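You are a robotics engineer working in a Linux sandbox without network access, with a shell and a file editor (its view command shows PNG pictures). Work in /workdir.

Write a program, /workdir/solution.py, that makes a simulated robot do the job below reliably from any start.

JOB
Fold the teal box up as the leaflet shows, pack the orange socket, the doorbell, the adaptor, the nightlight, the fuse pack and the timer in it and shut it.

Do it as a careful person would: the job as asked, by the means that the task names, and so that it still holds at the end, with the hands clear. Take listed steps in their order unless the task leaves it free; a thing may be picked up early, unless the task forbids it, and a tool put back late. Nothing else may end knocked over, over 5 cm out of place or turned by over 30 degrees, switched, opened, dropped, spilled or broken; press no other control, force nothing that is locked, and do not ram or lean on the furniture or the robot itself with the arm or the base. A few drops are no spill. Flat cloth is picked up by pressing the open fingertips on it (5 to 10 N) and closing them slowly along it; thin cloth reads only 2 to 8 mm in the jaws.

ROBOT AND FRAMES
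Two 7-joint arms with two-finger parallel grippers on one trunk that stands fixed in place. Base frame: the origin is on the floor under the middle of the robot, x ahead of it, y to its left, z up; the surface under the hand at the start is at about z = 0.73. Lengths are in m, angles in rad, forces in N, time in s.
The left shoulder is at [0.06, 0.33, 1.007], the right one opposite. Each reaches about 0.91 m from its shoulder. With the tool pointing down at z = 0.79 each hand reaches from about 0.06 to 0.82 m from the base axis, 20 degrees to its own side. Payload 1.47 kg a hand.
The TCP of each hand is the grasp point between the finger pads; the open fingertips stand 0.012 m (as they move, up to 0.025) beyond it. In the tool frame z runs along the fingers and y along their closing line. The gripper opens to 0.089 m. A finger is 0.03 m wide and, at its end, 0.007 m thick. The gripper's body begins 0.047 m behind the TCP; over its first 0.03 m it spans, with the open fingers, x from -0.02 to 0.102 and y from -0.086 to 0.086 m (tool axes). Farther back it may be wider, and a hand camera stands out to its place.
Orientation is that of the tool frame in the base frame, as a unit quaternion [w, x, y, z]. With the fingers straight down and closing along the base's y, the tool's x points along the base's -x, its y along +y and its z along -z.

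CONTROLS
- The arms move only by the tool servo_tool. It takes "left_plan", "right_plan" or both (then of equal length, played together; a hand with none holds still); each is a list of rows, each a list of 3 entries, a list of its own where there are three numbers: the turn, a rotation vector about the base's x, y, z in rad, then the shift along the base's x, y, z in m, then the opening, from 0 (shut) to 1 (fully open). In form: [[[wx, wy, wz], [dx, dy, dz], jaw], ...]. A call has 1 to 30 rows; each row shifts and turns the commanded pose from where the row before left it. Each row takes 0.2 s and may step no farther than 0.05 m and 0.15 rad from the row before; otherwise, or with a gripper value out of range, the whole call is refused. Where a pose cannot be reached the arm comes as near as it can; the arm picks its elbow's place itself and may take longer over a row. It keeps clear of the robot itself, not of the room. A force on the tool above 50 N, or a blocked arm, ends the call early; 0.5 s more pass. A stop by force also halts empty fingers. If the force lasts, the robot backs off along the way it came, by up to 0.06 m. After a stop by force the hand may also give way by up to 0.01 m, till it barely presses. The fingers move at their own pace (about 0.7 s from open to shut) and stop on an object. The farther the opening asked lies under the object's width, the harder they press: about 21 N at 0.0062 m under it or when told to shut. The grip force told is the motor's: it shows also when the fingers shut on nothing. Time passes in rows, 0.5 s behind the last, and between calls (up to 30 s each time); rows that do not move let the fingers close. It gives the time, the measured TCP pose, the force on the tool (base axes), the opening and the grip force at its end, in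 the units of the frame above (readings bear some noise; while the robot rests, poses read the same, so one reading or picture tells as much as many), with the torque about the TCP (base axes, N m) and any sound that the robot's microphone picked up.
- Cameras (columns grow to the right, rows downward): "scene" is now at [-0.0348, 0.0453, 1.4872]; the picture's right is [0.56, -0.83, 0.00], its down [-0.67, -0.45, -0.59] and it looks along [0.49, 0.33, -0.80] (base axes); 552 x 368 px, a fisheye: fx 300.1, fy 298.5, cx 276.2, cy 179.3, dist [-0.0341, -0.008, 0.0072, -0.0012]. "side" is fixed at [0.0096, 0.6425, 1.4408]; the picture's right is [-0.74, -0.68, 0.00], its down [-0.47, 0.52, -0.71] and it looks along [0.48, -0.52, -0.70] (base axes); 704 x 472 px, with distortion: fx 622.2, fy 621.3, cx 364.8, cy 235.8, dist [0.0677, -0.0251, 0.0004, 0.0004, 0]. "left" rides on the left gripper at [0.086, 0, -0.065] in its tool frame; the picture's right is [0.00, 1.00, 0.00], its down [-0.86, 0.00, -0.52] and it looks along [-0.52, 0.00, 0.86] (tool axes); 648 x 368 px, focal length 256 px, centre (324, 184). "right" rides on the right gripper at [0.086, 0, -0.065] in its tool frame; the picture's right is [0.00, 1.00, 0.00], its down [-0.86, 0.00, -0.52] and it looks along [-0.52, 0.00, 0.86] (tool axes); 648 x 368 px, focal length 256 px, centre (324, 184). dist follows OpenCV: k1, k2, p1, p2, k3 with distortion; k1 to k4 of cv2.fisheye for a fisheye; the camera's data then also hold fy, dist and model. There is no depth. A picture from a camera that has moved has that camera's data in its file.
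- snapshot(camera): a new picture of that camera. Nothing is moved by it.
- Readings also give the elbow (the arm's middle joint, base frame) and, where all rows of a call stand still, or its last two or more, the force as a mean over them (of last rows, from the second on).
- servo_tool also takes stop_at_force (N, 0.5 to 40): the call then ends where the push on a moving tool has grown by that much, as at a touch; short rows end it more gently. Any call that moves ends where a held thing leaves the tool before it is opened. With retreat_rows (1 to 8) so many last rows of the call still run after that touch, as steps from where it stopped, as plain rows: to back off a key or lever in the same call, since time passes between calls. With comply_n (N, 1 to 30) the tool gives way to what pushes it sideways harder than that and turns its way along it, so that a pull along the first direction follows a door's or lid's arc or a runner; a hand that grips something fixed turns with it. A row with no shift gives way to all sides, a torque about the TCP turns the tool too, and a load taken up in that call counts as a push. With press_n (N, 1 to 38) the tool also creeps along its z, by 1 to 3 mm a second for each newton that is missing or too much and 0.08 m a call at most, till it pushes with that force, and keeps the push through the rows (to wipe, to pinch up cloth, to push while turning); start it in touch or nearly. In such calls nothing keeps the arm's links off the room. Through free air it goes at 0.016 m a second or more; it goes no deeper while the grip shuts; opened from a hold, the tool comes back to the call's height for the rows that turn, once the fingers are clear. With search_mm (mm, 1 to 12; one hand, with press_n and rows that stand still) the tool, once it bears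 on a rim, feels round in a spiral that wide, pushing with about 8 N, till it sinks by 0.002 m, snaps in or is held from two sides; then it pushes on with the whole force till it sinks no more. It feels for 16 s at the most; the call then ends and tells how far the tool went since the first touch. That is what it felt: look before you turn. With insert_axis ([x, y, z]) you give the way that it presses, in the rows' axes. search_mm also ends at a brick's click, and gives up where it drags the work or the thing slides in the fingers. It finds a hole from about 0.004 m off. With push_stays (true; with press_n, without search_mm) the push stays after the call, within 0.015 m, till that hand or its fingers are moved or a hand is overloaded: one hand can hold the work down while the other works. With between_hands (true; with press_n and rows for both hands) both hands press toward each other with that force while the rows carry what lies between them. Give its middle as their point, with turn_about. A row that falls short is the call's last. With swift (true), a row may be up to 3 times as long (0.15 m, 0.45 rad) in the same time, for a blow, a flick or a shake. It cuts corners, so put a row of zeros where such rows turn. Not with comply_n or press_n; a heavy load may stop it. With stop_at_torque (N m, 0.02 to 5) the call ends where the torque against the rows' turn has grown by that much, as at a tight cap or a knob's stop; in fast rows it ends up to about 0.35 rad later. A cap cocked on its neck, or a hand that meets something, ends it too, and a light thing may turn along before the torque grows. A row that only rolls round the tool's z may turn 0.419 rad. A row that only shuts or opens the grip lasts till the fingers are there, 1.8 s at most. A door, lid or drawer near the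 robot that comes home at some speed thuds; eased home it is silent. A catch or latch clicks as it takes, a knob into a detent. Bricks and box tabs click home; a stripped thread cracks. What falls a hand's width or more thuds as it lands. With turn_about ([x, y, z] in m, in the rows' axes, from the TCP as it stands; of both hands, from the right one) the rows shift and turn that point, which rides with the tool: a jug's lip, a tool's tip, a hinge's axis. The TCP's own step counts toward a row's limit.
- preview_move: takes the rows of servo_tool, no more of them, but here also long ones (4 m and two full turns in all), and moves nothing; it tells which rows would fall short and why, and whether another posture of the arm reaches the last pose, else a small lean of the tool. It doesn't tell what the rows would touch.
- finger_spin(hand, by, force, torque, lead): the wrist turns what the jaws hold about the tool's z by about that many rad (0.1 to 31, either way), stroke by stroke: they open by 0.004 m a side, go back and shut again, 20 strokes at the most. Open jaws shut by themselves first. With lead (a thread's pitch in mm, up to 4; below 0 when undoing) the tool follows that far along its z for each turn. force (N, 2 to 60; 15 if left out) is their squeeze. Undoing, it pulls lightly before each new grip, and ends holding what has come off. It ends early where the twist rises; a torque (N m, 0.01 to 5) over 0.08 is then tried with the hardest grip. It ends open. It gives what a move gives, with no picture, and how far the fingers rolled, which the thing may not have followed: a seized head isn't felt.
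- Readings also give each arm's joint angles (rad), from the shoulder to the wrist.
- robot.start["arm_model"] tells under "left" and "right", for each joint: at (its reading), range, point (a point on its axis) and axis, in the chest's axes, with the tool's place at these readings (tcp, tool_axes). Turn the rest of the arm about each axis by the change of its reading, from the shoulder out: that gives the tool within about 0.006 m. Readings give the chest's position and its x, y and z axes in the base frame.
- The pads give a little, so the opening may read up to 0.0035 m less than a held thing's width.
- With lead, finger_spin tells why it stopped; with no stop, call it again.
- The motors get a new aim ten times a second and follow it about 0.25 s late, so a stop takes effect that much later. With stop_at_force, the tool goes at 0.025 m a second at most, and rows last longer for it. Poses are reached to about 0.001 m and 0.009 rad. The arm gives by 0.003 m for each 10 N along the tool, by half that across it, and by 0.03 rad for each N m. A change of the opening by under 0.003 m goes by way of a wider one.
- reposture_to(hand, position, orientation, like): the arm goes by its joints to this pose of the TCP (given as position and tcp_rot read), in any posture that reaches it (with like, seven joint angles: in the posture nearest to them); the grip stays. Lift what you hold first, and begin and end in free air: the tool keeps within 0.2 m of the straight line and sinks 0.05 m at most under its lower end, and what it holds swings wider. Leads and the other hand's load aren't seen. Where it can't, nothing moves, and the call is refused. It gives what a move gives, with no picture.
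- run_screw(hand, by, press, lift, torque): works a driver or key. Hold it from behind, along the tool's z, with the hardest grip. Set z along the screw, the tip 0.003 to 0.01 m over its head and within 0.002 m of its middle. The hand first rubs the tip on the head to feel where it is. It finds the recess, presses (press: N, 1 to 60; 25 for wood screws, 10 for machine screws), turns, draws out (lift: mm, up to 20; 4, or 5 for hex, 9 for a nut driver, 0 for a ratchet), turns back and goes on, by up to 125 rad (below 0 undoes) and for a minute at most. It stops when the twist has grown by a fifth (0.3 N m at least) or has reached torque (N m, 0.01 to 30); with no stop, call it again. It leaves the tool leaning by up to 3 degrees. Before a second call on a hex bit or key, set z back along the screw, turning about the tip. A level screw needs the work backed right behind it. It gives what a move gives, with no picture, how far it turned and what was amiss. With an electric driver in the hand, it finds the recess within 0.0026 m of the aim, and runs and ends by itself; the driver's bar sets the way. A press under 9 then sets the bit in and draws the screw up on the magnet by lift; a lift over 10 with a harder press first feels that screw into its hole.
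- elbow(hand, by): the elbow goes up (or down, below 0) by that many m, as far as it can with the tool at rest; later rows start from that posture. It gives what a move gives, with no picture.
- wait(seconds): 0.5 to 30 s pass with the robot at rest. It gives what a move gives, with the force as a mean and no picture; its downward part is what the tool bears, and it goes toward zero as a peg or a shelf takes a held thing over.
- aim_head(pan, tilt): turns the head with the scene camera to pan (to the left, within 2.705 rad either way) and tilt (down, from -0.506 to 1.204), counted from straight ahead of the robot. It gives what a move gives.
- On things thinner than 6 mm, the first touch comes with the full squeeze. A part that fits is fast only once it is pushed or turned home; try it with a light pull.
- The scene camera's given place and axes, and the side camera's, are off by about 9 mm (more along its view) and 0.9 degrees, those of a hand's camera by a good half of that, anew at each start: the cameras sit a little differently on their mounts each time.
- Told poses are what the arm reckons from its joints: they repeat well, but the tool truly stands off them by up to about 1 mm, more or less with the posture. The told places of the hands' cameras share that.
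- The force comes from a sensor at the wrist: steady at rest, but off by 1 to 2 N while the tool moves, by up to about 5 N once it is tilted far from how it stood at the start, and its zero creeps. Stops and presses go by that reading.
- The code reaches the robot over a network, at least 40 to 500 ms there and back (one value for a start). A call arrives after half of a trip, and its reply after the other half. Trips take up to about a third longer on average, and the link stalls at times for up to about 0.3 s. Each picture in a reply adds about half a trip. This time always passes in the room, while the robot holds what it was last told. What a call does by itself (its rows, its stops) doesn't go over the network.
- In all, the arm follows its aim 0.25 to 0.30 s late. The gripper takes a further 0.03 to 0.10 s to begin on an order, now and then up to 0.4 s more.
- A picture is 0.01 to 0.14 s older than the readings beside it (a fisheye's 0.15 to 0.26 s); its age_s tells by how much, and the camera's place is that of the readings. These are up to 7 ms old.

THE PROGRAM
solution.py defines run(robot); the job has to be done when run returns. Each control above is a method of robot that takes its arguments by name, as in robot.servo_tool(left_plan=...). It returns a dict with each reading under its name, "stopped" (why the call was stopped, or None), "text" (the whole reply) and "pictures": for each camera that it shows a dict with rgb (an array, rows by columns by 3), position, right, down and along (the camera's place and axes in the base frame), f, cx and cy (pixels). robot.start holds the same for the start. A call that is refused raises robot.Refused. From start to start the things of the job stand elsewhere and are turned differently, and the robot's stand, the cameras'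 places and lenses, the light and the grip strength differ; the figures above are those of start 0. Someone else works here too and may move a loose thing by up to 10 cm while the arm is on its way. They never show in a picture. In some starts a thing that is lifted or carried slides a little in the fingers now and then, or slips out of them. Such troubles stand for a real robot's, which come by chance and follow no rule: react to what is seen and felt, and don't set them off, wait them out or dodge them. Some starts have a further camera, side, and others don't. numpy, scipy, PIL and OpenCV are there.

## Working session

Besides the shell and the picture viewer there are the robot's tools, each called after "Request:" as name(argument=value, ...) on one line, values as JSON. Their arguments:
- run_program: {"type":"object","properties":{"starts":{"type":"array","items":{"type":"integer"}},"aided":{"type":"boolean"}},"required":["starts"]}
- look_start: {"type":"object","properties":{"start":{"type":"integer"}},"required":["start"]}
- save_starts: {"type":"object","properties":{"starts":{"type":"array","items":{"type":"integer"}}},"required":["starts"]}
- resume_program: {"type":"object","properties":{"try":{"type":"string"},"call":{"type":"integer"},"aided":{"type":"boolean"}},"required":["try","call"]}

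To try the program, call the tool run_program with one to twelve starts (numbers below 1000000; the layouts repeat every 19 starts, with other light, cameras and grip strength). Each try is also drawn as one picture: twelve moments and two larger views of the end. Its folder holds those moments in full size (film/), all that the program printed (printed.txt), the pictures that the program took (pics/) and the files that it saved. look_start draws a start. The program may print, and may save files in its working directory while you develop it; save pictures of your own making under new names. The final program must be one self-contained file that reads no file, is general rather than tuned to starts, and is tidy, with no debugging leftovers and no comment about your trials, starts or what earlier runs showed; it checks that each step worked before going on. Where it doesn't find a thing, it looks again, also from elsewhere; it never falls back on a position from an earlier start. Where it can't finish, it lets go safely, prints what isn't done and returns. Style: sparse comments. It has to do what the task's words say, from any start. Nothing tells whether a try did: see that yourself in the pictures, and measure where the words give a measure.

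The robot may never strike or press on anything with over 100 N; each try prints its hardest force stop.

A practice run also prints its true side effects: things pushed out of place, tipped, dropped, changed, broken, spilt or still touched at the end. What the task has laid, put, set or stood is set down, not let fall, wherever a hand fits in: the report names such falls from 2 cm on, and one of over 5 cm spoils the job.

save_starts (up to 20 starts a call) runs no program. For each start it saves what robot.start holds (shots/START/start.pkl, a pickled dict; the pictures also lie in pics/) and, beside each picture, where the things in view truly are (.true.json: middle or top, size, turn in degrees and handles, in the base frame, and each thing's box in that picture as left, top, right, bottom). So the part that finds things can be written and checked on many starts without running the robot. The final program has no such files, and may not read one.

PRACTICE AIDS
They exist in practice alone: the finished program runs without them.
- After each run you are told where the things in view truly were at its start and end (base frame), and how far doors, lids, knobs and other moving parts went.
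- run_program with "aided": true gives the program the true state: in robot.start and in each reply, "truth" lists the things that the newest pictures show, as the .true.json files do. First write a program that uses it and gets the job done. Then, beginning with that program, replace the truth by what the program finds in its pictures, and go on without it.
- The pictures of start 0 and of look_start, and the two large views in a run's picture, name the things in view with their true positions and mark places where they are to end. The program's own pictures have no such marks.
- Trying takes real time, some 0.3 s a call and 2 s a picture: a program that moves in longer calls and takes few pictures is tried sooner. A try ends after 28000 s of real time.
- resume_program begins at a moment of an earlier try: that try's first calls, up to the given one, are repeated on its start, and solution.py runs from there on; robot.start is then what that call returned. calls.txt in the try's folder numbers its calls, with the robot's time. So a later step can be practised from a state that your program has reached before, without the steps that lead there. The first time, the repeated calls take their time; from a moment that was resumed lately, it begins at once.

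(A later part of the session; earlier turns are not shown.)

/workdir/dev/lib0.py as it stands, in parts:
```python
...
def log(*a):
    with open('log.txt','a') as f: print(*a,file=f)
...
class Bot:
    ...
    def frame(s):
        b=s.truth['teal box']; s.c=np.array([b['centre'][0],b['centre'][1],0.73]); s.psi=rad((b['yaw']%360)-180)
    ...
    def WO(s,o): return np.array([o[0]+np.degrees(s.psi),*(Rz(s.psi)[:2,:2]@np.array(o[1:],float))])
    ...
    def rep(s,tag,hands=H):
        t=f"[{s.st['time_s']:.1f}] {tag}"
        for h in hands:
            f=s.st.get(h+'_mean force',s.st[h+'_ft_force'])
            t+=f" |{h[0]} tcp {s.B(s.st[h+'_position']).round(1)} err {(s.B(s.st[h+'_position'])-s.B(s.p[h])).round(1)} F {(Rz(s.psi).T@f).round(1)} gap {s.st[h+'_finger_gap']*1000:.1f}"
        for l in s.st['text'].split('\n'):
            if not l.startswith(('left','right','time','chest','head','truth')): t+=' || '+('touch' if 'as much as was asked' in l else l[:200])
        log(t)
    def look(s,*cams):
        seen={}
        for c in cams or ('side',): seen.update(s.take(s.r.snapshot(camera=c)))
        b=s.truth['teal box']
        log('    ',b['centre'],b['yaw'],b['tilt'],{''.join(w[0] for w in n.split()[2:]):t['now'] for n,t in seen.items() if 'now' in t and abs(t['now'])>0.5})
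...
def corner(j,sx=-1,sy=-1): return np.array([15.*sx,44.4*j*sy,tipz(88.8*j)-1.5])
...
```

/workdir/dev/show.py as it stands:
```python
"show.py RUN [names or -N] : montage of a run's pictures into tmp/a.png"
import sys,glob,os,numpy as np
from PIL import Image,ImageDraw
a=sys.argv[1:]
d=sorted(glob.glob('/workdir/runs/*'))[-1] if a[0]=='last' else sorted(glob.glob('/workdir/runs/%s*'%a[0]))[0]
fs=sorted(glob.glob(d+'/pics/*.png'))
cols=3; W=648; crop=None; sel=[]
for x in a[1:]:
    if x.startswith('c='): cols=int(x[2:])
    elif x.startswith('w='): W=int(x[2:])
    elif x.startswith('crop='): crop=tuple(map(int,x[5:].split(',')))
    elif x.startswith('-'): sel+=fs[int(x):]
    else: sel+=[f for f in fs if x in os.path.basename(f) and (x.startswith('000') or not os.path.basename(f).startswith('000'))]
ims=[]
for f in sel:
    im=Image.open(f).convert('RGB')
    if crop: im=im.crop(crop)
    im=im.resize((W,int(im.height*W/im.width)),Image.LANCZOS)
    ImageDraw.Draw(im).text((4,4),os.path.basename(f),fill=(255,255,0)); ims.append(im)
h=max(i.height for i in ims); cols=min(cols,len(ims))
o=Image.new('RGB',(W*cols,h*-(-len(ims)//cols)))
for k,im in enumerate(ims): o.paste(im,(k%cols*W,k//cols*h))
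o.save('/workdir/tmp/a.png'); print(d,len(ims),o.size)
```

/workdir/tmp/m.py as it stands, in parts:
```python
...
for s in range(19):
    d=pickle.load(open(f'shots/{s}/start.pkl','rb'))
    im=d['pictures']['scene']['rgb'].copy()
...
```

Request:
run_program(starts=[9], aided=true)

```text
start 9: the program ran to its end; ended at 299 s after 89 calls; force stops 0; side effects: pk box right side is still touched; pk box right back ear is still touched; picture: runs/014_start9/film.png
truly, at the start (base frame, m): teal box middle [0.422, -0.035, 0.731], turned -175.0 degrees; orange socket middle [0.419, 0.262, 0.74], turned -180.0 degrees; teal box inside top [0.422, -0.037, 0.733], turned -175.0 degrees; doorbell middle [0.429, 0.384, 0.74], turned -91.0 degrees; adaptor middle [0.618, 0.311, 0.74], turned -179.0 degrees; nightlight middle [0.321, 0.336, 0.74], turned 120.0 degrees; fuse pack middle [0.469, 0.206, 0.74], turned -88.0 degrees; timer middle [0.543, 0.212, 0.74], turned 88.0 degrees; teal box left side middle [0.538, -0.025, 0.731], turned to 0.0 degrees (shut 90.0, open 0.0); teal box front wall middle [0.413, 0.063, 0.731], turned to -0.0 degrees (shut 90.0, open 0.0); teal box back wall middle [0.431, -0.133, 0.731], turned to -0.0 degrees (shut 90.0, open 0.0); teal box left front ear middle [0.529, 0.075, 0.731], turned to -0.0 degrees (shut 90.0, open 0.0); teal box left back ear middle [0.546, -0.122, 0.731], turned to 0.0 degrees (shut 90.0, open 0.0); teal box wall top middle [0.411, 0.091, 0.731], turned to -0.0 degrees (shut 90.0, open 0.0); teal box inner wall middle [0.408, 0.118, 0.731], turned to -0.0 degrees (shut 90.0, open 0.0); teal box right side middle [0.306, -0.045, 0.731], turned to 0.0 degrees (shut 90.0, open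 0.0)
truly, at the end (base frame, m): teal box middle [0.424, -0.037, 0.732], turned -174.0 degrees; orange socket middle [0.419, 0.262, 0.74], turned -180.0 degrees; teal box inside top [0.424, -0.039, 0.733], turned -174.0 degrees; doorbell middle [0.429, 0.384, 0.74], turned -91.0 degrees; adaptor middle [0.618, 0.311, 0.74], turned -179.0 degrees; nightlight middle [0.321, 0.336, 0.74], turned 120.0 degrees; fuse pack middle [0.469, 0.206, 0.74], turned -88.0 degrees; timer middle [0.543, 0.212, 0.74], turned 88.0 degrees; teal box right back ear middle [0.367, -0.124, 0.756], turned to 69.1 degrees (shut 90.0, open 0.0); teal box right side middle [0.333, -0.047, 0.756], turned to 89.6 degrees (shut 90.0, open 0.0); teal box inner wall middle [0.408, 0.116, 0.733], turned to 0.2 degrees (shut 90.0, open 0.0); teal box back wall middle [0.434, -0.135, 0.731], turned to 0.2 degrees (shut 90.0, open 0.0); teal box wall top middle [0.411, 0.089, 0.733], turned to 0.0 degrees (shut 90.0, open 0.0); teal box right front ear middle [0.355, 0.022, 0.757], turned to 99.8 degrees (shut 90.0, open 0.0); teal box front wall middle [0.414, 0.061, 0.732], turned to 0.5 degrees (shut 90.0, open 0.0); teal box right lid wing middle [0.339, -0.242, 0.732], turned to 0.0 degrees (shut 90.0, open 0.0)
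truly, parts that move: teal box left side turns from 90 (shut) to 0 (open) degrees: 0 at the start, 0 to 137.4 on the way, 82.3 at the end; teal box front wall turns from 90 (shut) to 0 (open) degrees: -0 at the start, -0 to 1.7 on the way, 0.5 at the end; teal box back wall turns from 90 (shut) to 0 (open) degrees: -0 at the start, -0.4 to 0.3 on the way, 0.2 at the end; teal box left front ear turns from 90 (shut) to 0 (open) degrees: -0 at the start, -4 to 163.5 on the way, 97.7 at the end; teal box left back ear turns from 90 (shut) to 0 (open) degrees: 0 at the start, -4.2 to 166 on the way, 97.5 at the end; teal box wall top turns from 90 (shut) to 0 (open) degrees: -0 at the start, -0 to 7.3 on the way, 0 at the end; teal box inner wall turns from 90 (shut) to 0 (open) degrees: -0 at the start, -0 to 7.1 on the way, 0.2 at the end; teal box right side turns from 90 (shut) to 0 (open) degrees: 0 at the start, 0 to 135.6 on the way, 89.6 at the end
```

```bash
cd /workdir && dev/L 170 | tail -n +19 | grep -v "over\|open\|back |" ; python3 dev/show.py last -3 c=3 w=560
```

```text
[28.1] |l tcp [141. -0.6 55.8] err [0.3 -0. 0.4] F [0.1 -0.2 0. ] gap 31.5 |r tcp [-141.3 0.8 55. ] err [-0.6 0.2 -0.4] F [-0.2 -0.1 0.3] gap 32.4
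[29.1] |l tcp [136.8 -0.6 36.4] err [0.1 0. 0. ] F [0.1 -0.2 0.4] gap 31.5 |r tcp [-136.5 0.7 36.3] err [0.2 0. -0.1] F [0.3 -0.4 -0.2] gap 32.1
[34.6] a140 |l tcp [58.4 -0.1 61. ] err [2.7 0.4 3.1] F [3.3 1.2 4.2] gap 32.4 |r tcp [-56. 0.8 59.5] err [-0.4 0.3 1.6] F [-2.3 -0.2 4.1] gap 32.4
 [0.423, -0.035, 0.731] -174.0 0 {'rs': 134.8, 'ls': 136.2, 'lbe': -1.7, 'lfe': -1.7}
[65.5] held |l tcp [57.7 -0.5 60.2] err [2. -0.1 2.3] F [2.9 0.8 3.5] gap 32.4 |r tcp [-55.9 0.7 59.2] err [-0.3 0.2 1.3] F [-2. -0.1 3.7] gap 32.4
[96.1] held |l tcp [57.5 -0.7 60.2] err [1.9 -0.3 2.3] F [2.9 0.4 3.4] gap 32.4 |r tcp [-56. 0.6 59.1] err [-0.4 0.1 1.2] F [-2. -0.3 3.6] gap 32.4
[126.7] held |l tcp [57.4 -0.8 60.2] err [1.8 -0.3 2.3] F [2.8 0.2 3.4] gap 32.4 |r tcp [-56.1 0.6 59. ] err [-0.5 0.1 1.1] F [-2.1 -0.3 3.5] gap 32.4
[157.3] held |l tcp [57.3 -0.8 60.2] err [1.7 -0.3 2.3] F [2.9 0.1 3.4] gap 32.4 |r tcp [-56.2 0.5 59. ] err [-0.5 0. 1.1] F [-2.2 -0.2 3.3] gap 32.7
[161.7] |l tcp [103.8 -1.4 137.1] err [0.1 -0.6 0.8] F [0.1 -0.1 0.3] gap 31.5 |r tcp [-103.6 0.8 136.1] err [0.1 0. -0.2] F [-0. -0.1 -0.4] gap 32.4
 [0.422, -0.035, 0.732] -174.0 0 {'rs': 80.7, 'ls': 81.8, 'lbe': -1.0, 'rfe': -1.4, 'rbe': -1.4, 'lfe': -1.0}
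[166.1] |l tcp [90.7 42.5 45.3] err [-0.8 0. -0.4] F [0.2 -0.1 0.1] gap 39.6 |r tcp [125.4 -117.8 49. ] err [-0.6 -0.3 -0.7] F [-0.5 0.2 -0.3] gap 0.0
[167.6] pinch |l tcp [91.1 42.7 45.3] err [-0.4 0.2 -0.4] F [-0.1 -0.4 -0. ] gap 2.7
[173.1] ear |r tcp [70.3 -58.4 49.4] err [-0.3 -0.7 -0.3] F [-1.5 -1.7 0. ] gap 0.0
 [0.422, -0.035, 0.732] -174.0 0 {'lbe': 165.4, 'ls': 89.4, 'lfe': -1.0}
[183.9] held |l tcp [91.5 43. 45.4] err [-0. 0.5 -0.3] F [1.3 1.6 -0.1] gap 3.3 |r tcp [70.3 -58.2 49.4] err [-0.2 -0.5 -0.3] F [-1.3 -1.7 -0.4] gap 0.0
[189.8] |l tcp [91.5 52.3 121.9] err [-0. -0.2 0.2] F [0.1 0.2 0.2] gap 39.9
 [0.421, -0.035, 0.731] -174.0 0 {'lfe': -1.0, 'ls': 82.1, 'lbe': 99.4}
[193.7] |l tcp [-91.7 42.1 46. ] err [-0.2 -0.4 0.3] F [0.5 0.3 -0.3] gap 39.9 |r tcp [-125.5 -117.3 49.4] err [0.5 0.2 -0.3] F [0. 0. -0.4] gap 0.0
[195.2] pinch |l tcp [-91.7 42.2 46.2] err [-0.2 -0.3 0.5] F [0.3 0.1 0.1] gap 2.7
[200.7] ear |r tcp [-69.9 -58.2 49.5] err [0.7 -0.6 -0.2] F [0.7 -1.5 -0.3] gap 0.0
 [0.421, -0.035, 0.732] -174.0 0 {'rbe': 164.5, 'rs': 90.0, 'rfe': -1.2, 'lbe': 99.3}
[211.5] held |l tcp [-91. 42.2 46.2] err [0.5 -0.3 0.5] F [-0.5 1.3 0.4] gap 3.3 |r tcp [-69.9 -58.3 49.5] err [0.7 -0.7 -0.2] F [0.4 -1.4 -0.3] gap 0.0
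[217.4] |l tcp [-91.7 52.5 121.6] err [-0.2 -0. -0.1] F [0. 0.2 0.3] gap 39.9
 [0.421, -0.035, 0.731] -174.0 0 {'rfe': -1.2, 'rs': 80.9, 'rbe': 98.7}
[221.7] |l tcp [125.3 117.4 49.3] err [-0.7 -0.1 -0.4] F [0.1 -0. 0.1] gap 0.0 |r tcp [92.1 -43.2 45.4] err [0.6 -0.7 -0.3] F [-0.2 0.2 -0.2] gap 39.9
[223.2] pinch |r tcp [92.1 -43.1 45.4] err [0.6 -0.6 -0.3] F [-0.2 0.3 -0.3] gap 2.7
[228.7] ear |l tcp [70.2 57.9 49.4] err [-0.3 0.3 -0.3] F [-0.9 1.1 0.2] gap 0.0
 [0.422, -0.035, 0.732] -174.0 0 {'lfe': 163.5, 'lbe': 97.5, 'ls': 90.1}
[239.5] held |l tcp [70.3 58.1 49.3] err [-0.3 0.5 -0.4] F [-0.9 0.6 0.1] gap 0.0 |r tcp [92.2 -43.3 45.5] err [0.7 -0.8 -0.2] F [1.1 -0.4 -0.7] gap 3.3
[245.1] |r tcp [92.4 -53. 121.5] err [0.9 -0.5 -0.2] F [-0. -0.1 -0.4] gap 39.9
 [0.422, -0.035, 0.732] -174.0 0 {'lbe': 97.5, 'ls': 82.3, 'lfe': 97.8, 'rfe': -1.2}
[249.1] |l tcp [-126.5 117.4 49.6] err [-0.5 -0.1 -0.1] F [0.2 -0. 0. ] gap 0.0 |r tcp [-90.8 -43.1 44.9] err [0.7 -0.6 -0.8] F [-0.5 0.3 -0.1] gap 39.9
[250.6] pinch |r tcp [-91. -43.1 44.9] err [0.5 -0.6 -0.8] F [-0.5 0.3 -0. ] gap 2.7
[256.1] ear |l tcp [-70.4 58. 49.6] err [0.1 0.4 -0.1] F [0.8 1.2 0.7] gap 0.0
 [0.423, -0.035, 0.732] -174.0 0 {'rfe': 166.7, 'rbe': 98.3, 'rs': 89.5, 'lfe': 97.7}
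[266.9] held |l tcp [-70.4 58. 49.6] err [0.1 0.4 -0.1] F [0.9 1. 0.9] gap 0.0 |r tcp [-90.9 -43.2 45. ] err [0.6 -0.7 -0.7] F [-1.5 -0.9 -0.3] gap 3.3
[272.7] |r tcp [-91.2 -53.3 121.5] err [0.3 -0.8 -0.2] F [-0.1 0.1 -0.3] gap 39.9
 [0.423, -0.035, 0.731] -174.0 0 {'rbe': 98.2, 'rs': 81.2, 'rfe': 99.9, 'lfe': 97.7}
[281.7] |l tcp [-68.9 166.6 45.9] err [10.2 1.1 4.7] F [0.1 0.2 0. ] gap 44.4 |r tcp [-91. -53.3 44.6] err [0.5 -0.8 -1.1] F [-0.3 0.1 -0.4] gap 39.9
[283.2] pinch |r tcp [-91. -53.4 44.7] err [0.5 -0.9 -1. ] F [-0.1 0.2 -0.2] gap 3.3
[284.9] touch |l tcp [-69.1 166.1 30.6] err [0. 0. 0.] F [-0.4 0.5 1.4] gap 44.4 || touch
[286.0] |l tcp [-68.9 166.2 30.6] err [0.2 0.1 -0.3] F [0. 0.3 1. ] gap 44.4
[286.8] 0,0 x0.0 |l tcp [-69.1 158.6 30.7] err [0. 0.5 -0.2] F [0.1 0.3 0.5] gap 44.4
[287.8] 4,0 x2.7 |l tcp [-68.7 157.1 30.3] err [0.5 1.7 -0.6] F [0.3 3.5 1.1] gap 45.3
[288.7] 7,0 x5.2 |l tcp [-68.7 155.9 30.4] err [0.4 3. -0.7] F [0.3 5.5 1.9] gap 45.6
[289.6] 10,4 x8.5 |l tcp [-68.7 153.2 34.4] err [0.5 3.6 -0.8] F [1. 8.2 0.3] gap 46.5
[290.4] 12,8 x11.4 |l tcp [-67.8 151.5 38.2] err [1.3 4.8 -1. ] F [1.1 9.4 0.9] gap 46.8
[291.5] 12,16 x14.3 |l tcp [-68. 149.2 46.1] err [1.1 5.4 -1.3] F [1.7 10.6 1.4] gap 47.1
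[292.6] 11,28 x17.4 |l tcp [-68.7 141. 59.2] err [0.4 0.3 -0.5] F [-0.3 0.2 -0.2] gap 44.4
[293.9] 9,42 x28.6 |l tcp [-68.8 129.6 72.7] err [0.3 0.1 -0.5] F [0.1 0.1 -0.1] gap 44.4
[295.2] 7,56 x41.2 |l tcp [-69.2 117.1 86.7] err [-0.1 0.1 -0.4] F [0.2 0.1 0.4] gap 44.4
[296.5] 6,70 x56.5 |l tcp [-69.1 102.3 100.6] err [0. 0.6 -0.4] F [0.2 -0. -0.7] gap 44.4
 [0.424, -0.037, 0.732] -174.0 0 {'rbe': 69.1, 'rs': 89.6, 'rfe': 99.8, 'fw': 0.6}
[298.3] |l tcp [-68.6 163.6 90.4] err [0.5 0.4 -0.5] F [0.5 0.1 0.6] gap 44.4
 [0.424, -0.037, 0.732] -174.0 0 {'rbe': 69.1, 'rs': 89.6, 'rfe': 99.8}
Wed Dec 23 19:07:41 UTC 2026
/workdir/runs/014_start9 3 (1680, 375)
```

View /workdir/tmp/a.png

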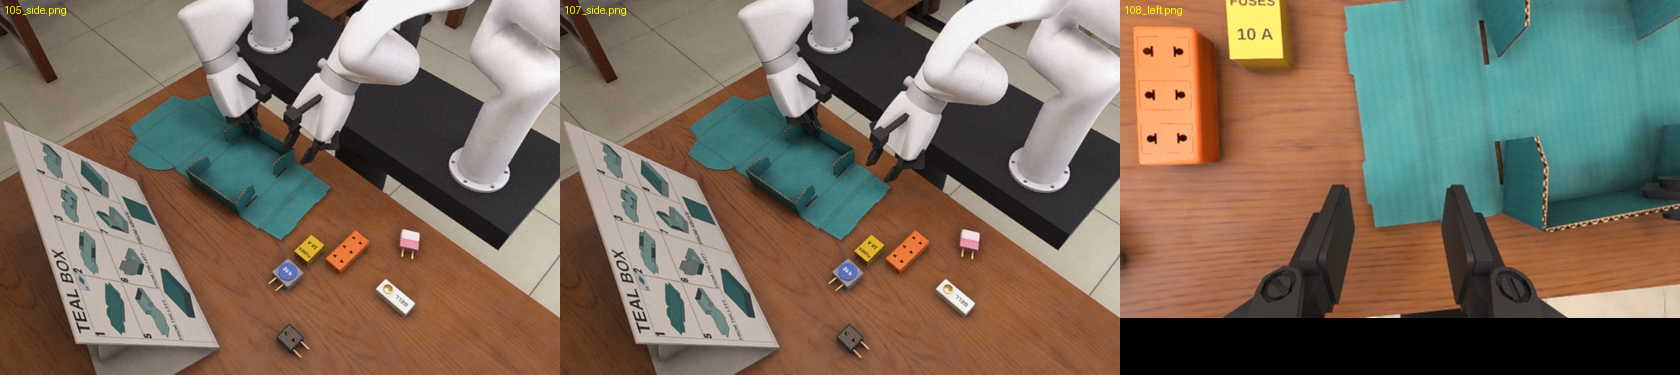

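```bash
cd /workdir && tail -22 runs/014_start9/log.txt | head -6 | cut -c1-600; tail -22 runs/014_start9/calls.txt; python3 - <<'E'
import pickle
s=pickle.load(open('shots/9/start.pkl','rb'))
import pprint
pprint.pprint(s['arm_model'],width=200,compact=True)
print(s['text'][:1500])
E
```

```text
[270.0] back |l tcp [-61.5 127.7 121.5] err [-1.5  0.2 -0.2] F [ 0.4 -0.3  0.2] gap 0.0
[271.4] open |r tcp [-90.9 -43.1  44.9] err [ 0.6 -0.6 -0.8] F [-0.3  0.5 -0.2] gap 39.9
[272.7]  |r tcp [-91.2 -53.3 121.5] err [ 0.3 -0.8 -0.2] F [-0.1  0.1 -0.3] gap 39.9
     [0.423, -0.035, 0.731] -174.0 0 {'rbe': 98.2, 'rs': 81.2, 'rfe': 99.9, 'lfe': 97.7}
[278.7] over |l tcp [-68.6 167.4 113.5] err [10.5  1.9  4.3] F [-0.   0.6  0.6] gap 44.4 |r tcp [-92.7 -63.  121.2] err [ 0.3 -0.5 -0.5] F [-0.3 -0.2 -0.2] gap 39.9
[281.7]  |l tcp [-68.9 166.6  45.9] err [10.2  1.1  4.7] F [0.1 0.2 0. ] gap 44.4 |r tcp [-91.  -53.3  44.6] err [ 0.5 -0.8 -1.1] F [-0.3  0.1 -0.4] gap 39.9
68 271.4 s servo_tool
69 272.7 s servo_tool
70 272.9 s snapshot
71 278.7 s servo_tool
72 281.7 s servo_tool
73 283.2 s servo_tool
74 284.9 s servo_tool
75 286.0 s servo_tool
76 286.8 s servo_tool
77 287.8 s servo_tool
78 288.7 s servo_tool
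79 289.6 s servo_tool
80 290.4 s servo_tool
81 291.5 s servo_tool
82 292.6 s servo_tool
83 293.9 s servo_tool
84 295.2 s servo_tool
85 296.5 s servo_tool
86 296.6 s snapshot
87 298.3 s servo_tool
88 298.5 s snapshot
89 298.7 s snapshot
{'left': {'at': [-0.69115, -0.27402, 0.37036, 2.16037, 0.10367, 1.23883, 2.77455],
          'axis': [[0.0, 0.0, -1.0], [-0.6375, 0.7705, 0.0], [0.2084, 0.1724, -0.9627], [-0.3258, 0.9404, 0.0979], [-0.8824, -0.3396, 0.3257], [-0.3592, 0.9333, 0.0], [-0.0001, 0.0, 1.0]],
          'point': [[0.06, 0.33, 0.0], [0.06, 0.33, 0.0], [-0.0011, 0.2795, 0.2821], [0.0473, 0.2949, 0.2953], [0.3759, 0.4127, 0.2566], [0.3759, 0.4127, 0.2566], [0.4468, 0.44, 0.1596]],
          'range': [[-3.05433, 3.05433], [-2.02458, 2.05949], [-3.05433, 3.05433], [-0.05236, 3.15905], [-3.05433, 3.05433], [-1.65806, 3.10669], [-3.05433, 3.05433]],
          'slides': [False, False, False, False, False, False, False],
          'tcp': [0.4468, 0.44, 0.0098],
          'tool_axes': [[-1.0, -0.0004, -0.0001], [-0.0004, 1.0, 0.0], [0.0001, 0.0, -1.0]]},
 'right': {'at': [0.50475, 0.08517, 0.148, 1.72439, -0.01257, 1.33413, -2.48552],
           'axis': [[0.0, 0.0, 1.0], [-0.4836, 0.8753, 0.0], [0.0744, 0.0411, 0.9964], [-0.607, 0.7946, 0.0125], [0.7705, 0.5923, -0.2355], [-0.6094, 0.7929, 0.0003], [-0.0011, -0.0004, -1.0]],
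           'point': [[0.06, -0.33, 0.0], [0.06, -0.33, 0.0], [0.0818, -0.318, 0.2919], [0.1233, -0.2862, 0.2875], [0.4023, -0.073, 0.2822], [0.4023, -0.073, 0.2822], [0.4625, -0.0267, 0.1851]],
           'range': [[-3.05433, 3.05433], [-2.02458, 2.05949], [-3.05433, 3.05433], [-0.05236, 3.15905], [-3.05433, 3.05433], [-1.65806, 3.10669], [-3.05433, 3.05433]],
           'slides': [False, False, False, False, False, False, False],
           'tcp': [0.4623, -0.0267, 0.0353],
           'tool_axes': [[-1.0, 0.0007, 0.0011], [0.0007, 1.0, -0.0004], [-0.0011, -0.0004, -1.0]]}}
time_s: 0.0
left_position: [0.4466, 0.4401, 1.0168]
left_tcp_rot: [0.0, 0.0, 1.0, 0.0]
left_ft_force: [0.0, 0.0, 0.0]
left_torque: [0.0, 0.0, 0.0]
left_finger_gap: 0.0888
left_gripper_force: 0.0
left_joint angles: [-0.691, -0.274, 0.37, 2.161, 0.103, 1.239, 2.775]
left_elbow: [0.047, 0.2951, 1.3019]
right_position: [0.4624, -0.0268, 1.0424]
right_tcp_rot: [-0.001, 0.0, 1.0, 0.0]
right_ft_force: [0.0, 0.0, 0.0]
right_torque: [0.0, 0.0, 0.0]
right_finger_gap: 0.0888
right_gripper_force: 0.0
right_joint angles: [0.504, 0.086, 0.148, 1.724, -0.012, 1.333, -2.485]
right_elbow: [0.1229, -0.2861, 1.2952]
chest position: [-0.0, 0.0001, 1.0071]
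chest axes: [[1.0, 0.0, 0.0], [0.0, 1.0, 0.0], [0.0, 0.0, 1.0]]
head pan, tilt: [0.272, 0.955]
```

```bash
cd /workdir && cat > dev/e1.py <<'E'
def run(robot):
    b=Bot(robot); b.look('side'); b.frame()
    log(robot.start['text'])
    P=b.pose
    J=0.5; tip=corner(J); O=(0,-35,8)
    log(b.o['left'],b.WO(O))
    rows=b.rows('left',[(*P((-78,184,80),O,tip),J)],0.04)
    log(robot.preview_move(left_plan=rows)['text'])
    b.st=robot.servo_tool(left_plan=rows+[[[0,0,0],[0,0,0],J]]*2); b.rep('again'); log(b.st['text'])
E
cat dev/lib0.py dev/s1.py dev/e1.py > solution.py
```

```text
(no output)
```

Request:
resume_program(try="014_start9", call=71, aided=true)

```text
start 9: the program ran to its end; ended at 282 s after 3 calls; force stops 0; side effects: none; picture: runs/015_start9/film.png
truly, at the start (base frame, m): teal box middle [0.422, -0.035, 0.731], turned -175.0 degrees; orange socket middle [0.419, 0.262, 0.74], turned -180.0 degrees; teal box inside top [0.422, -0.037, 0.733], turned -175.0 degrees; doorbell middle [0.429, 0.384, 0.74], turned -91.0 degrees; adaptor middle [0.618, 0.311, 0.74], turned -179.0 degrees; nightlight middle [0.321, 0.336, 0.74], turned 120.0 degrees; fuse pack middle [0.469, 0.206, 0.74], turned -88.0 degrees; timer middle [0.543, 0.212, 0.74], turned 88.0 degrees; teal box left side middle [0.538, -0.025, 0.731], turned to 0.0 degrees (shut 90.0, open 0.0); teal box front wall middle [0.413, 0.063, 0.731], turned to -0.0 degrees (shut 90.0, open 0.0); teal box back wall middle [0.431, -0.133, 0.731], turned to -0.0 degrees (shut 90.0, open 0.0); teal box left front ear middle [0.529, 0.075, 0.731], turned to -0.0 degrees (shut 90.0, open 0.0); teal box left back ear middle [0.546, -0.122, 0.731], turned to 0.0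 degrees (shut 90.0, open 0.0); teal box wall top middle [0.411, 0.091, 0.731], turned to -0.0 degrees (shut 90.0, open 0.0); teal box inner wall middle [0.408, 0.118, 0.731], turned to -0.0 degrees (shut 90.0, open 0.0); teal box right side middle [0.306, -0.045, 0.731], turned to 0.0 degrees (shut 90.0, open 0.0)
truly, at the end (base frame, m): teal box middle [0.423, -0.035, 0.731], turned -174.0 degrees; orange socket middle [0.419, 0.262, 0.74], turned -180.0 degrees; teal box inside top [0.423, -0.037, 0.733], turned -174.0 degrees; doorbell middle [0.429, 0.384, 0.74], turned -91.0 degrees; adaptor middle [0.618, 0.311, 0.74], turned -179.0 degrees; nightlight middle [0.321, 0.336, 0.74], turned 120.0 degrees; fuse pack middle [0.469, 0.206, 0.74], turned -88.0 degrees; timer middle [0.543, 0.212, 0.74], turned 88.0 degrees; teal box right back ear middle [0.362, -0.108, 0.76], turned to 98.2 degrees (shut 90.0, open 0.0); teal box right side middle [0.328, -0.045, 0.756], turned to 81.2 degrees (shut 90.0, open 0.0); teal box right front ear middle [0.349, 0.023, 0.76], turned to 99.9 degrees (shut 90.0, open 0.0); teal box inner wall middle [0.406, 0.118, 0.732], turned to -0.0 degrees (shut 90.0, open 0.0); teal box wall top middle [0.409, 0.091, 0.732], turned to -0.0 degrees (shut 90.0, open 0.0); teal box front wall middle [0.412, 0.063, 0.732], turned to 0.0 degrees (shut 90.0, open 0.0); teal box back wall middle [0.433, -0.133, 0.731], turned to 0.0 degrees (shut 90.0, open 0.0); teal box right lid wing middle [0.338, -0.24, 0.732], turned to 0.0 degrees (shut 90.0, open 0.0)
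truly, parts that move: teal box left side turns from 90 (shut) to 0 (open) degrees: 0 at the start, 0 to 137.4 on the way, 82.3 at the end; teal box front wall turns from 90 (shut) to 0 (open) degrees: -0 at the start, -0 to 0.1 on the way, 0 at the end; teal box back wall turns from 90 (shut) to 0 (open) degrees: -0 at the start, -0.4 to 0.1 on the way, 0 at the end; teal box left front ear turns from 90 (shut) to 0 (open) degrees: -0 at the start, -4 to 163.5 on the way, 97.7 at the end; teal box left back ear turns from 90 (shut) to 0 (open) degrees: 0 at the start, -4.2 to 166 on the way, 97.5 at the end; teal box wall top turns from 90 (shut) to 0 (open) degrees: -0 at the start, -0 to -0 on the way, -0 at the end; teal box inner wall turns from 90 (shut) to 0 (open) degrees: -0 at the start, -0 to -0 on the way, -0 at the end; teal box right side turns from 90 (shut) to 0 (open) degrees: 0 at the start, 0 to 135.6 on the way, 81.2 at the end
```

```bash
cd /workdir && dev/L 400 | grep -v ^truth
```

```text
 [0.423, -0.035, 0.731] -174.0 0 {'rbe': 98.2, 'rs': 81.2, 'rfe': 99.9}
time_s: 278.7
left_position: [0.3371, 0.1244, 0.8434]
left_tcp_rot: [0.057, 0.962, -0.001, 0.266]
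left_ft_force: [-0.1, 0.6, 0.6]
left_torque: [-0.07, 0.03, -0.04]
left_finger_gap: 0.0444
left_gripper_force: 0.2
left_joint angles: [0.08, -0.473, 0.742, 3.051, -0.119, -0.01, 0.956]
left_elbow: [-0.042, 0.303, 1.2851]
left hand out of reach, approached as far as the arm can: row 17 (row 17: the arm would meet the robot's body; short by 0.004 m and 0.035 rad)
right_position: [0.3375, -0.1074, 0.8513]
right_tcp_rot: [-0.19, 0.646, 0.719, 0.174]
right_ft_force: [-0.3, -0.2, -0.2]
right_torque: [0.02, -0.05, -0.03]
right_finger_gap: 0.0399
right_gripper_force: 0.0
right_joint angles: [0.915, -0.29, -0.429, 2.77, 0.737, 0.552, -1.81]
right_elbow: [0.054, -0.3739, 1.301]
left joints allow a turn about the tool's z of: [4.887, 0.0]
right joints allow a turn about the tool's z of: [5.061, -2.618]
chest position: [-0.0, 0.0001, 1.0071]
chest axes: [[1.0, 0.0, 0.0], [0.0, 1.0, 0.0], [0.0, 0.0, 1.0]]
head pan, tilt: [0.272, 0.955]
[-0.1191 -30.8722 6.6491] [6. -35.6445 4.2977]
every row is in reach
[281.8] again |l tcp [-78.8 164.9 109.7] err [0.3 -0.5 0.5] F [0.3 0.4 -0.1] gap 44.4 |r tcp [-92.6 -63.1 121.4] err [0. 0. 0.1] F [-0.1 0. -0.8] gap 39.9
time_s: 281.8
left_position: [0.3274, 0.1208, 0.8397]
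left_tcp_rot: [0.051, 0.95, 0.048, 0.305]
left_ft_force: [0.3, 0.2, -0.1]
left_mean force: [0.23, 0.38, -0.09]
left_torque: [-0.03, 0.03, -0.02]
left_finger_gap: 0.0444
left_gripper_force: 0.0
left_joint angles: [0.405, -0.379, 0.276, 2.929, -1.408, 0.23, 2.133]
left_elbow: [-0.0019, 0.341, 1.2978]
right_position: [0.3375, -0.1074, 0.8514]
right_tcp_rot: [-0.19, 0.646, 0.719, 0.174]
right_ft_force: [-0.2, 0.1, -0.9]
right_mean force: [-0.14, -0.01, -0.76]
right_torque: [0.04, -0.02, -0.02]
right_finger_gap: 0.0399
right_gripper_force: 0.0
right_joint angles: [0.915, -0.291, -0.429, 2.77, 0.737, 0.552, -1.81]
right_elbow: [0.054, -0.3739, 1.301]
left joints allow a turn about the tool's z of: [5.236, -1.222]
chest position: [-0.0, 0.0001, 1.0071]
chest axes: [[1.0, 0.0, 0.0], [0.0, 1.0, 0.0], [0.0, 0.0, 1.0]]
head pan, tilt: [0.272, 0.955]
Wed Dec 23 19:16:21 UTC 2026
```

```bash
cd /workdir && cat tmp/ortho.py; cat tmp/g.py | head -40; python3 - <<'E'
import json,glob,numpy as np
for s in range(19):
    T={}
    for f in glob.glob(f'shots/{s}/pics/*.true.json'):
        t=json.load(open(f))
        for x in (t if isinstance(t,list) else t['things']): T[x['name']]=x
    b=T['teal box']; psi=np.radians(b['yaw']%360-180); c=np.array(b['centre'][:2])
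    l=T.get('box leaflet')
    R=np.array([[np.cos(psi),np.sin(psi)],[-np.sin(psi),np.cos(psi)]])
    print(s,c,round(np.degrees(psi)),'leaflet',l and (l['centre'],l['size'],l['yaw'],l['tilt'],(R@(np.array(l['centre'][:2])-c)*1000).round()), 'side' if glob.glob(f'shots/{s}/pics/*side.png') else '')
E
```

```text
import numpy as np, json, cv2
from PIL import Image
d='runs/002_start0/pics/'
psi=np.radians(-6.2); c=np.array([0.360,0.038])
S=4000
v=np.arange(0.20,-0.32,-1/S); u=np.arange(0.16,-0.16,-1/S)
V,U=np.meshgrid(v,u)
P=np.stack([c[0]+np.cos(psi)*U-np.sin(psi)*V,c[1]+np.sin(psi)*U+np.cos(psi)*V,0*U+0.733],-1)
acc=np.zeros(P.shape);W=np.zeros(U.shape)
for n in ['016','019','021','023']:
    j=json.load(open(d+n+'_right.json')); im=np.array(Image.open(d+n+'_right.png').convert('RGB'))
    Q=P-j['position']; z=Q@j['along']; x=Q@j['right']/z*j['f']+j['cx']-.5; y=Q@j['down']/z*j['f']+j['cy']-.5
    o=cv2.remap(im,x.astype('f'),y.astype('f'),cv2.INTER_CUBIC)
    m=np.ones(im.shape[:2],'f'); m[235:,90:250]=0; m[235:,400:560]=0
    w=cv2.remap(m,x.astype('f'),y.astype('f'),cv2.INTER_NEAREST)*(0.001 if n=='016' else 1)/(1e-4+((x-324)**2+(y-184)**2)**2/1e10)
    w=w*(1e-4 if n=='016' else 1)
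    b=w>W; acc[b]=o[b]; W[b]=w[b]
o=acc.astype('uint8').copy()
for k in range(-32,21,2):
    x=int(round((0.2-k/100)*S)); cv2.line(o,(x,0),(x,20),(255,255,0),1); cv2.putText(o,str(k*10),(x+2,35),0,0.45,(255,255,0),1)
for k in range(-16,17,2):
    y=int(round((0.16-k/100)*S)); cv2.line(o,(0,y),(20,y),(255,255,0),1); cv2.putText(o,str(k*10),(22,y+4),0,0.45,(255,255,0),1)
Image.fromarray(o).save('tmp/a.png')
import numpy as np, json, cv2
from PIL import Image
from scipy.spatial.transform import Rotation as Rot
d='runs/006_start9/pics/'
def view(n,p,q,ax,off,r1,r2,S):
    R=Rot.from_quat([q[1],q[2],q[3],q[0]]).as_matrix()
    a=np.arange(r1[0],r1[1],1/S); z=np.arange(r2[0],r2[1],1/S)
    A,Z=np.meshgrid(a,z)
    T=np.stack([A,0*A+off,Z],-1) if ax=='x' else np.stack([0*A+off,A,Z],-1)
    P=T/1000@R.T+p
    j=json.load(open(d+n+'_left.json')); im=np.array(Image.open(d+n+'_left.png').convert('RGB'))
    Q=P-j['position']; zz=Q@j['along']; x=Q@j['right']/zz*j['f']+j['cx']-.5; y=Q@j['down']/zz*j['f']+j['cy']-.5
    o=cv2.remap(im,x.astype('f'),y.astype('f'),cv2.INTER_CUBIC)
    o=(255*(o/255.)**0.6).astype('uint8')
    for k in range(-200,200,10):
        X=int((k-r1[0])*S);Y=int((k-r2[0])*S)
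        if k%20==0:
            cv2.putText(o,str(k),(X+2,12),0,0.4,(255,0,0),1); cv2.putText(o,str(k),(2,Y-2),0,0.4,(255,0,0),1)
        for m in range(-200,200,10):
            cv2.circle(o,(X,int((m-r2[0])*S)),1,(0,0,255),-1)
    return o
q=[-0.001, 0.738, -0.674, -0.001]; p=np.array([0.4279, -0.095, 0.9305])
a=view('010',p,q,'y',-8,(-95,95),(-160,35),4)
b=view('013',p,q,'y',-8,(-70,70),(-160,35),4)
c=view('015',p,[-0.001, 0.999, 0.045, -0.001],'x',0,(-65,115),(-160,35),4)
Image.fromarray(np.hstack([a,b,c])).save('tmp/a.png')
0 [0.36  0.038] -6 leaflet ([0.658, -0.075, 0.863], [0.42, 0.193, 0.265], -92.0, 0, array([308., -81.])) side
1 [ 0.466 -0.061] 0 leaflet None side
2 [ 0.483 -0.193] -1 leaflet None side
3 [ 0.452 -0.196] 17 leaflet None side
4 [ 0.539 -0.127] -33 leaflet None side
5 [ 0.459 -0.228] 32 leaflet None side
6 [ 0.382 -0.167] -1 leaflet ([0.714, -0.131, 0.863], [0.42, 0.193, 0.265], -105.0, 0, array([331.,  42.])) side
7 [ 0.486 -0.064] 13 leaflet None side
8 [ 0.486 -0.101] 5 leaflet None side
9 [ 0.422 -0.035] 5 leaflet None side
10 [ 0.503 -0.128] -7 leaflet None side
11 [ 0.6   -0.181] 3 leaflet None side
12 [ 0.525 -0.052] 37 leaflet None side
13 [ 0.41  -0.159] 23 leaflet None side
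14 [ 0.446 -0.164] -13 leaflet None side
15 [ 0.343 -0.042] -9 leaflet ([0.706, -0.059, 0.863], [0.42, 0.193, 0.265], -81.0, 0, array([361.,  40.])) side
16 [0.402 0.021] 26 leaflet None side
17 [ 0.386 -0.214] -9 leaflet None side
18 [ 0.434 -0.07 ] -4 leaflet None side
```

```bash
cd /workdir && cat > dev/cam.py <<'E'
import numpy as np, cv2
def project(c,P):
    Q=np.asarray(P)-np.asarray(c['position'])
    z=Q@np.asarray(c['along']); x=Q@np.asarray(c['right']); y=Q@np.asarray(c['down'])
    d=c.get('dist'); fy=c.get('fy',c['f'])
    if d is not None and len(d)==4:
        r=np.hypot(x,y)+1e-12; t=np.arctan2(r,z); t2=t*t
        s=t*(1+t2*(d[0]+t2*(d[1]+t2*(d[2]+t2*d[3]))))/r; x,y=x*s,y*s
    else:
        z=np.where(z>1e-3,z,1e-3); x,y=x/z,y/z
        if d is not None:
            r2=np.minimum(x*x+y*y,1.0); k=1+r2*(d[0]+r2*(d[1]+r2*d[4]))
            x,y=x*k+2*d[2]*x*y+d[3]*(r2+2*x*x),y*k+d[2]*(r2+2*y*y)+2*d[3]*x*y
    return np.stack([c['f']*x+c['cx']-.5,fy*y+c['cy']-.5],-1)
E
cat > tmp/plan.py <<'E'
import sys; sys.path.insert(0,'dev')
from cam import *
import pickle
S=400
xs=np.arange(1.0,0.1,-1/S); ys=np.arange(0.6,-0.75,-1/S)
Y,X=np.meshgrid(ys,xs); P=np.stack([X,Y,0*X+0.731],-1)
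ims=[]
for s in range(19):
    st=pickle.load(open(f'shots/{s}/start.pkl','rb'))
    c=st['pictures']['side']; uv=project(c,P).astype('f')
    o=cv2.remap(c['rgb'],uv[...,0],uv[...,1],cv2.INTER_LINEAR)
    for x in np.arange(0.2,1,0.1):
        for y in np.arange(-0.7,0.6,0.1): cv2.circle(o,(int((0.6-y)*S),int((1-x)*S)),1 if abs(y)>0.01 else 2,(255,255,0),-1)
    cv2.putText(o,str(s),(5,20),0,0.7,(255,255,0),2); ims.append(o)
ims.append(ims[0]*0)
for k in range(2):
    a=ims[10*k:10*k+10]+[ims[0]*0]*2
    cv2.imwrite(f'tmp/plan{k}.png',np.vstack([np.hstack(a[i:i+3]) for i in range(0,12,3)])[...,::-1])
E
python3 tmp/plan.py
```

```text
(no output)
```

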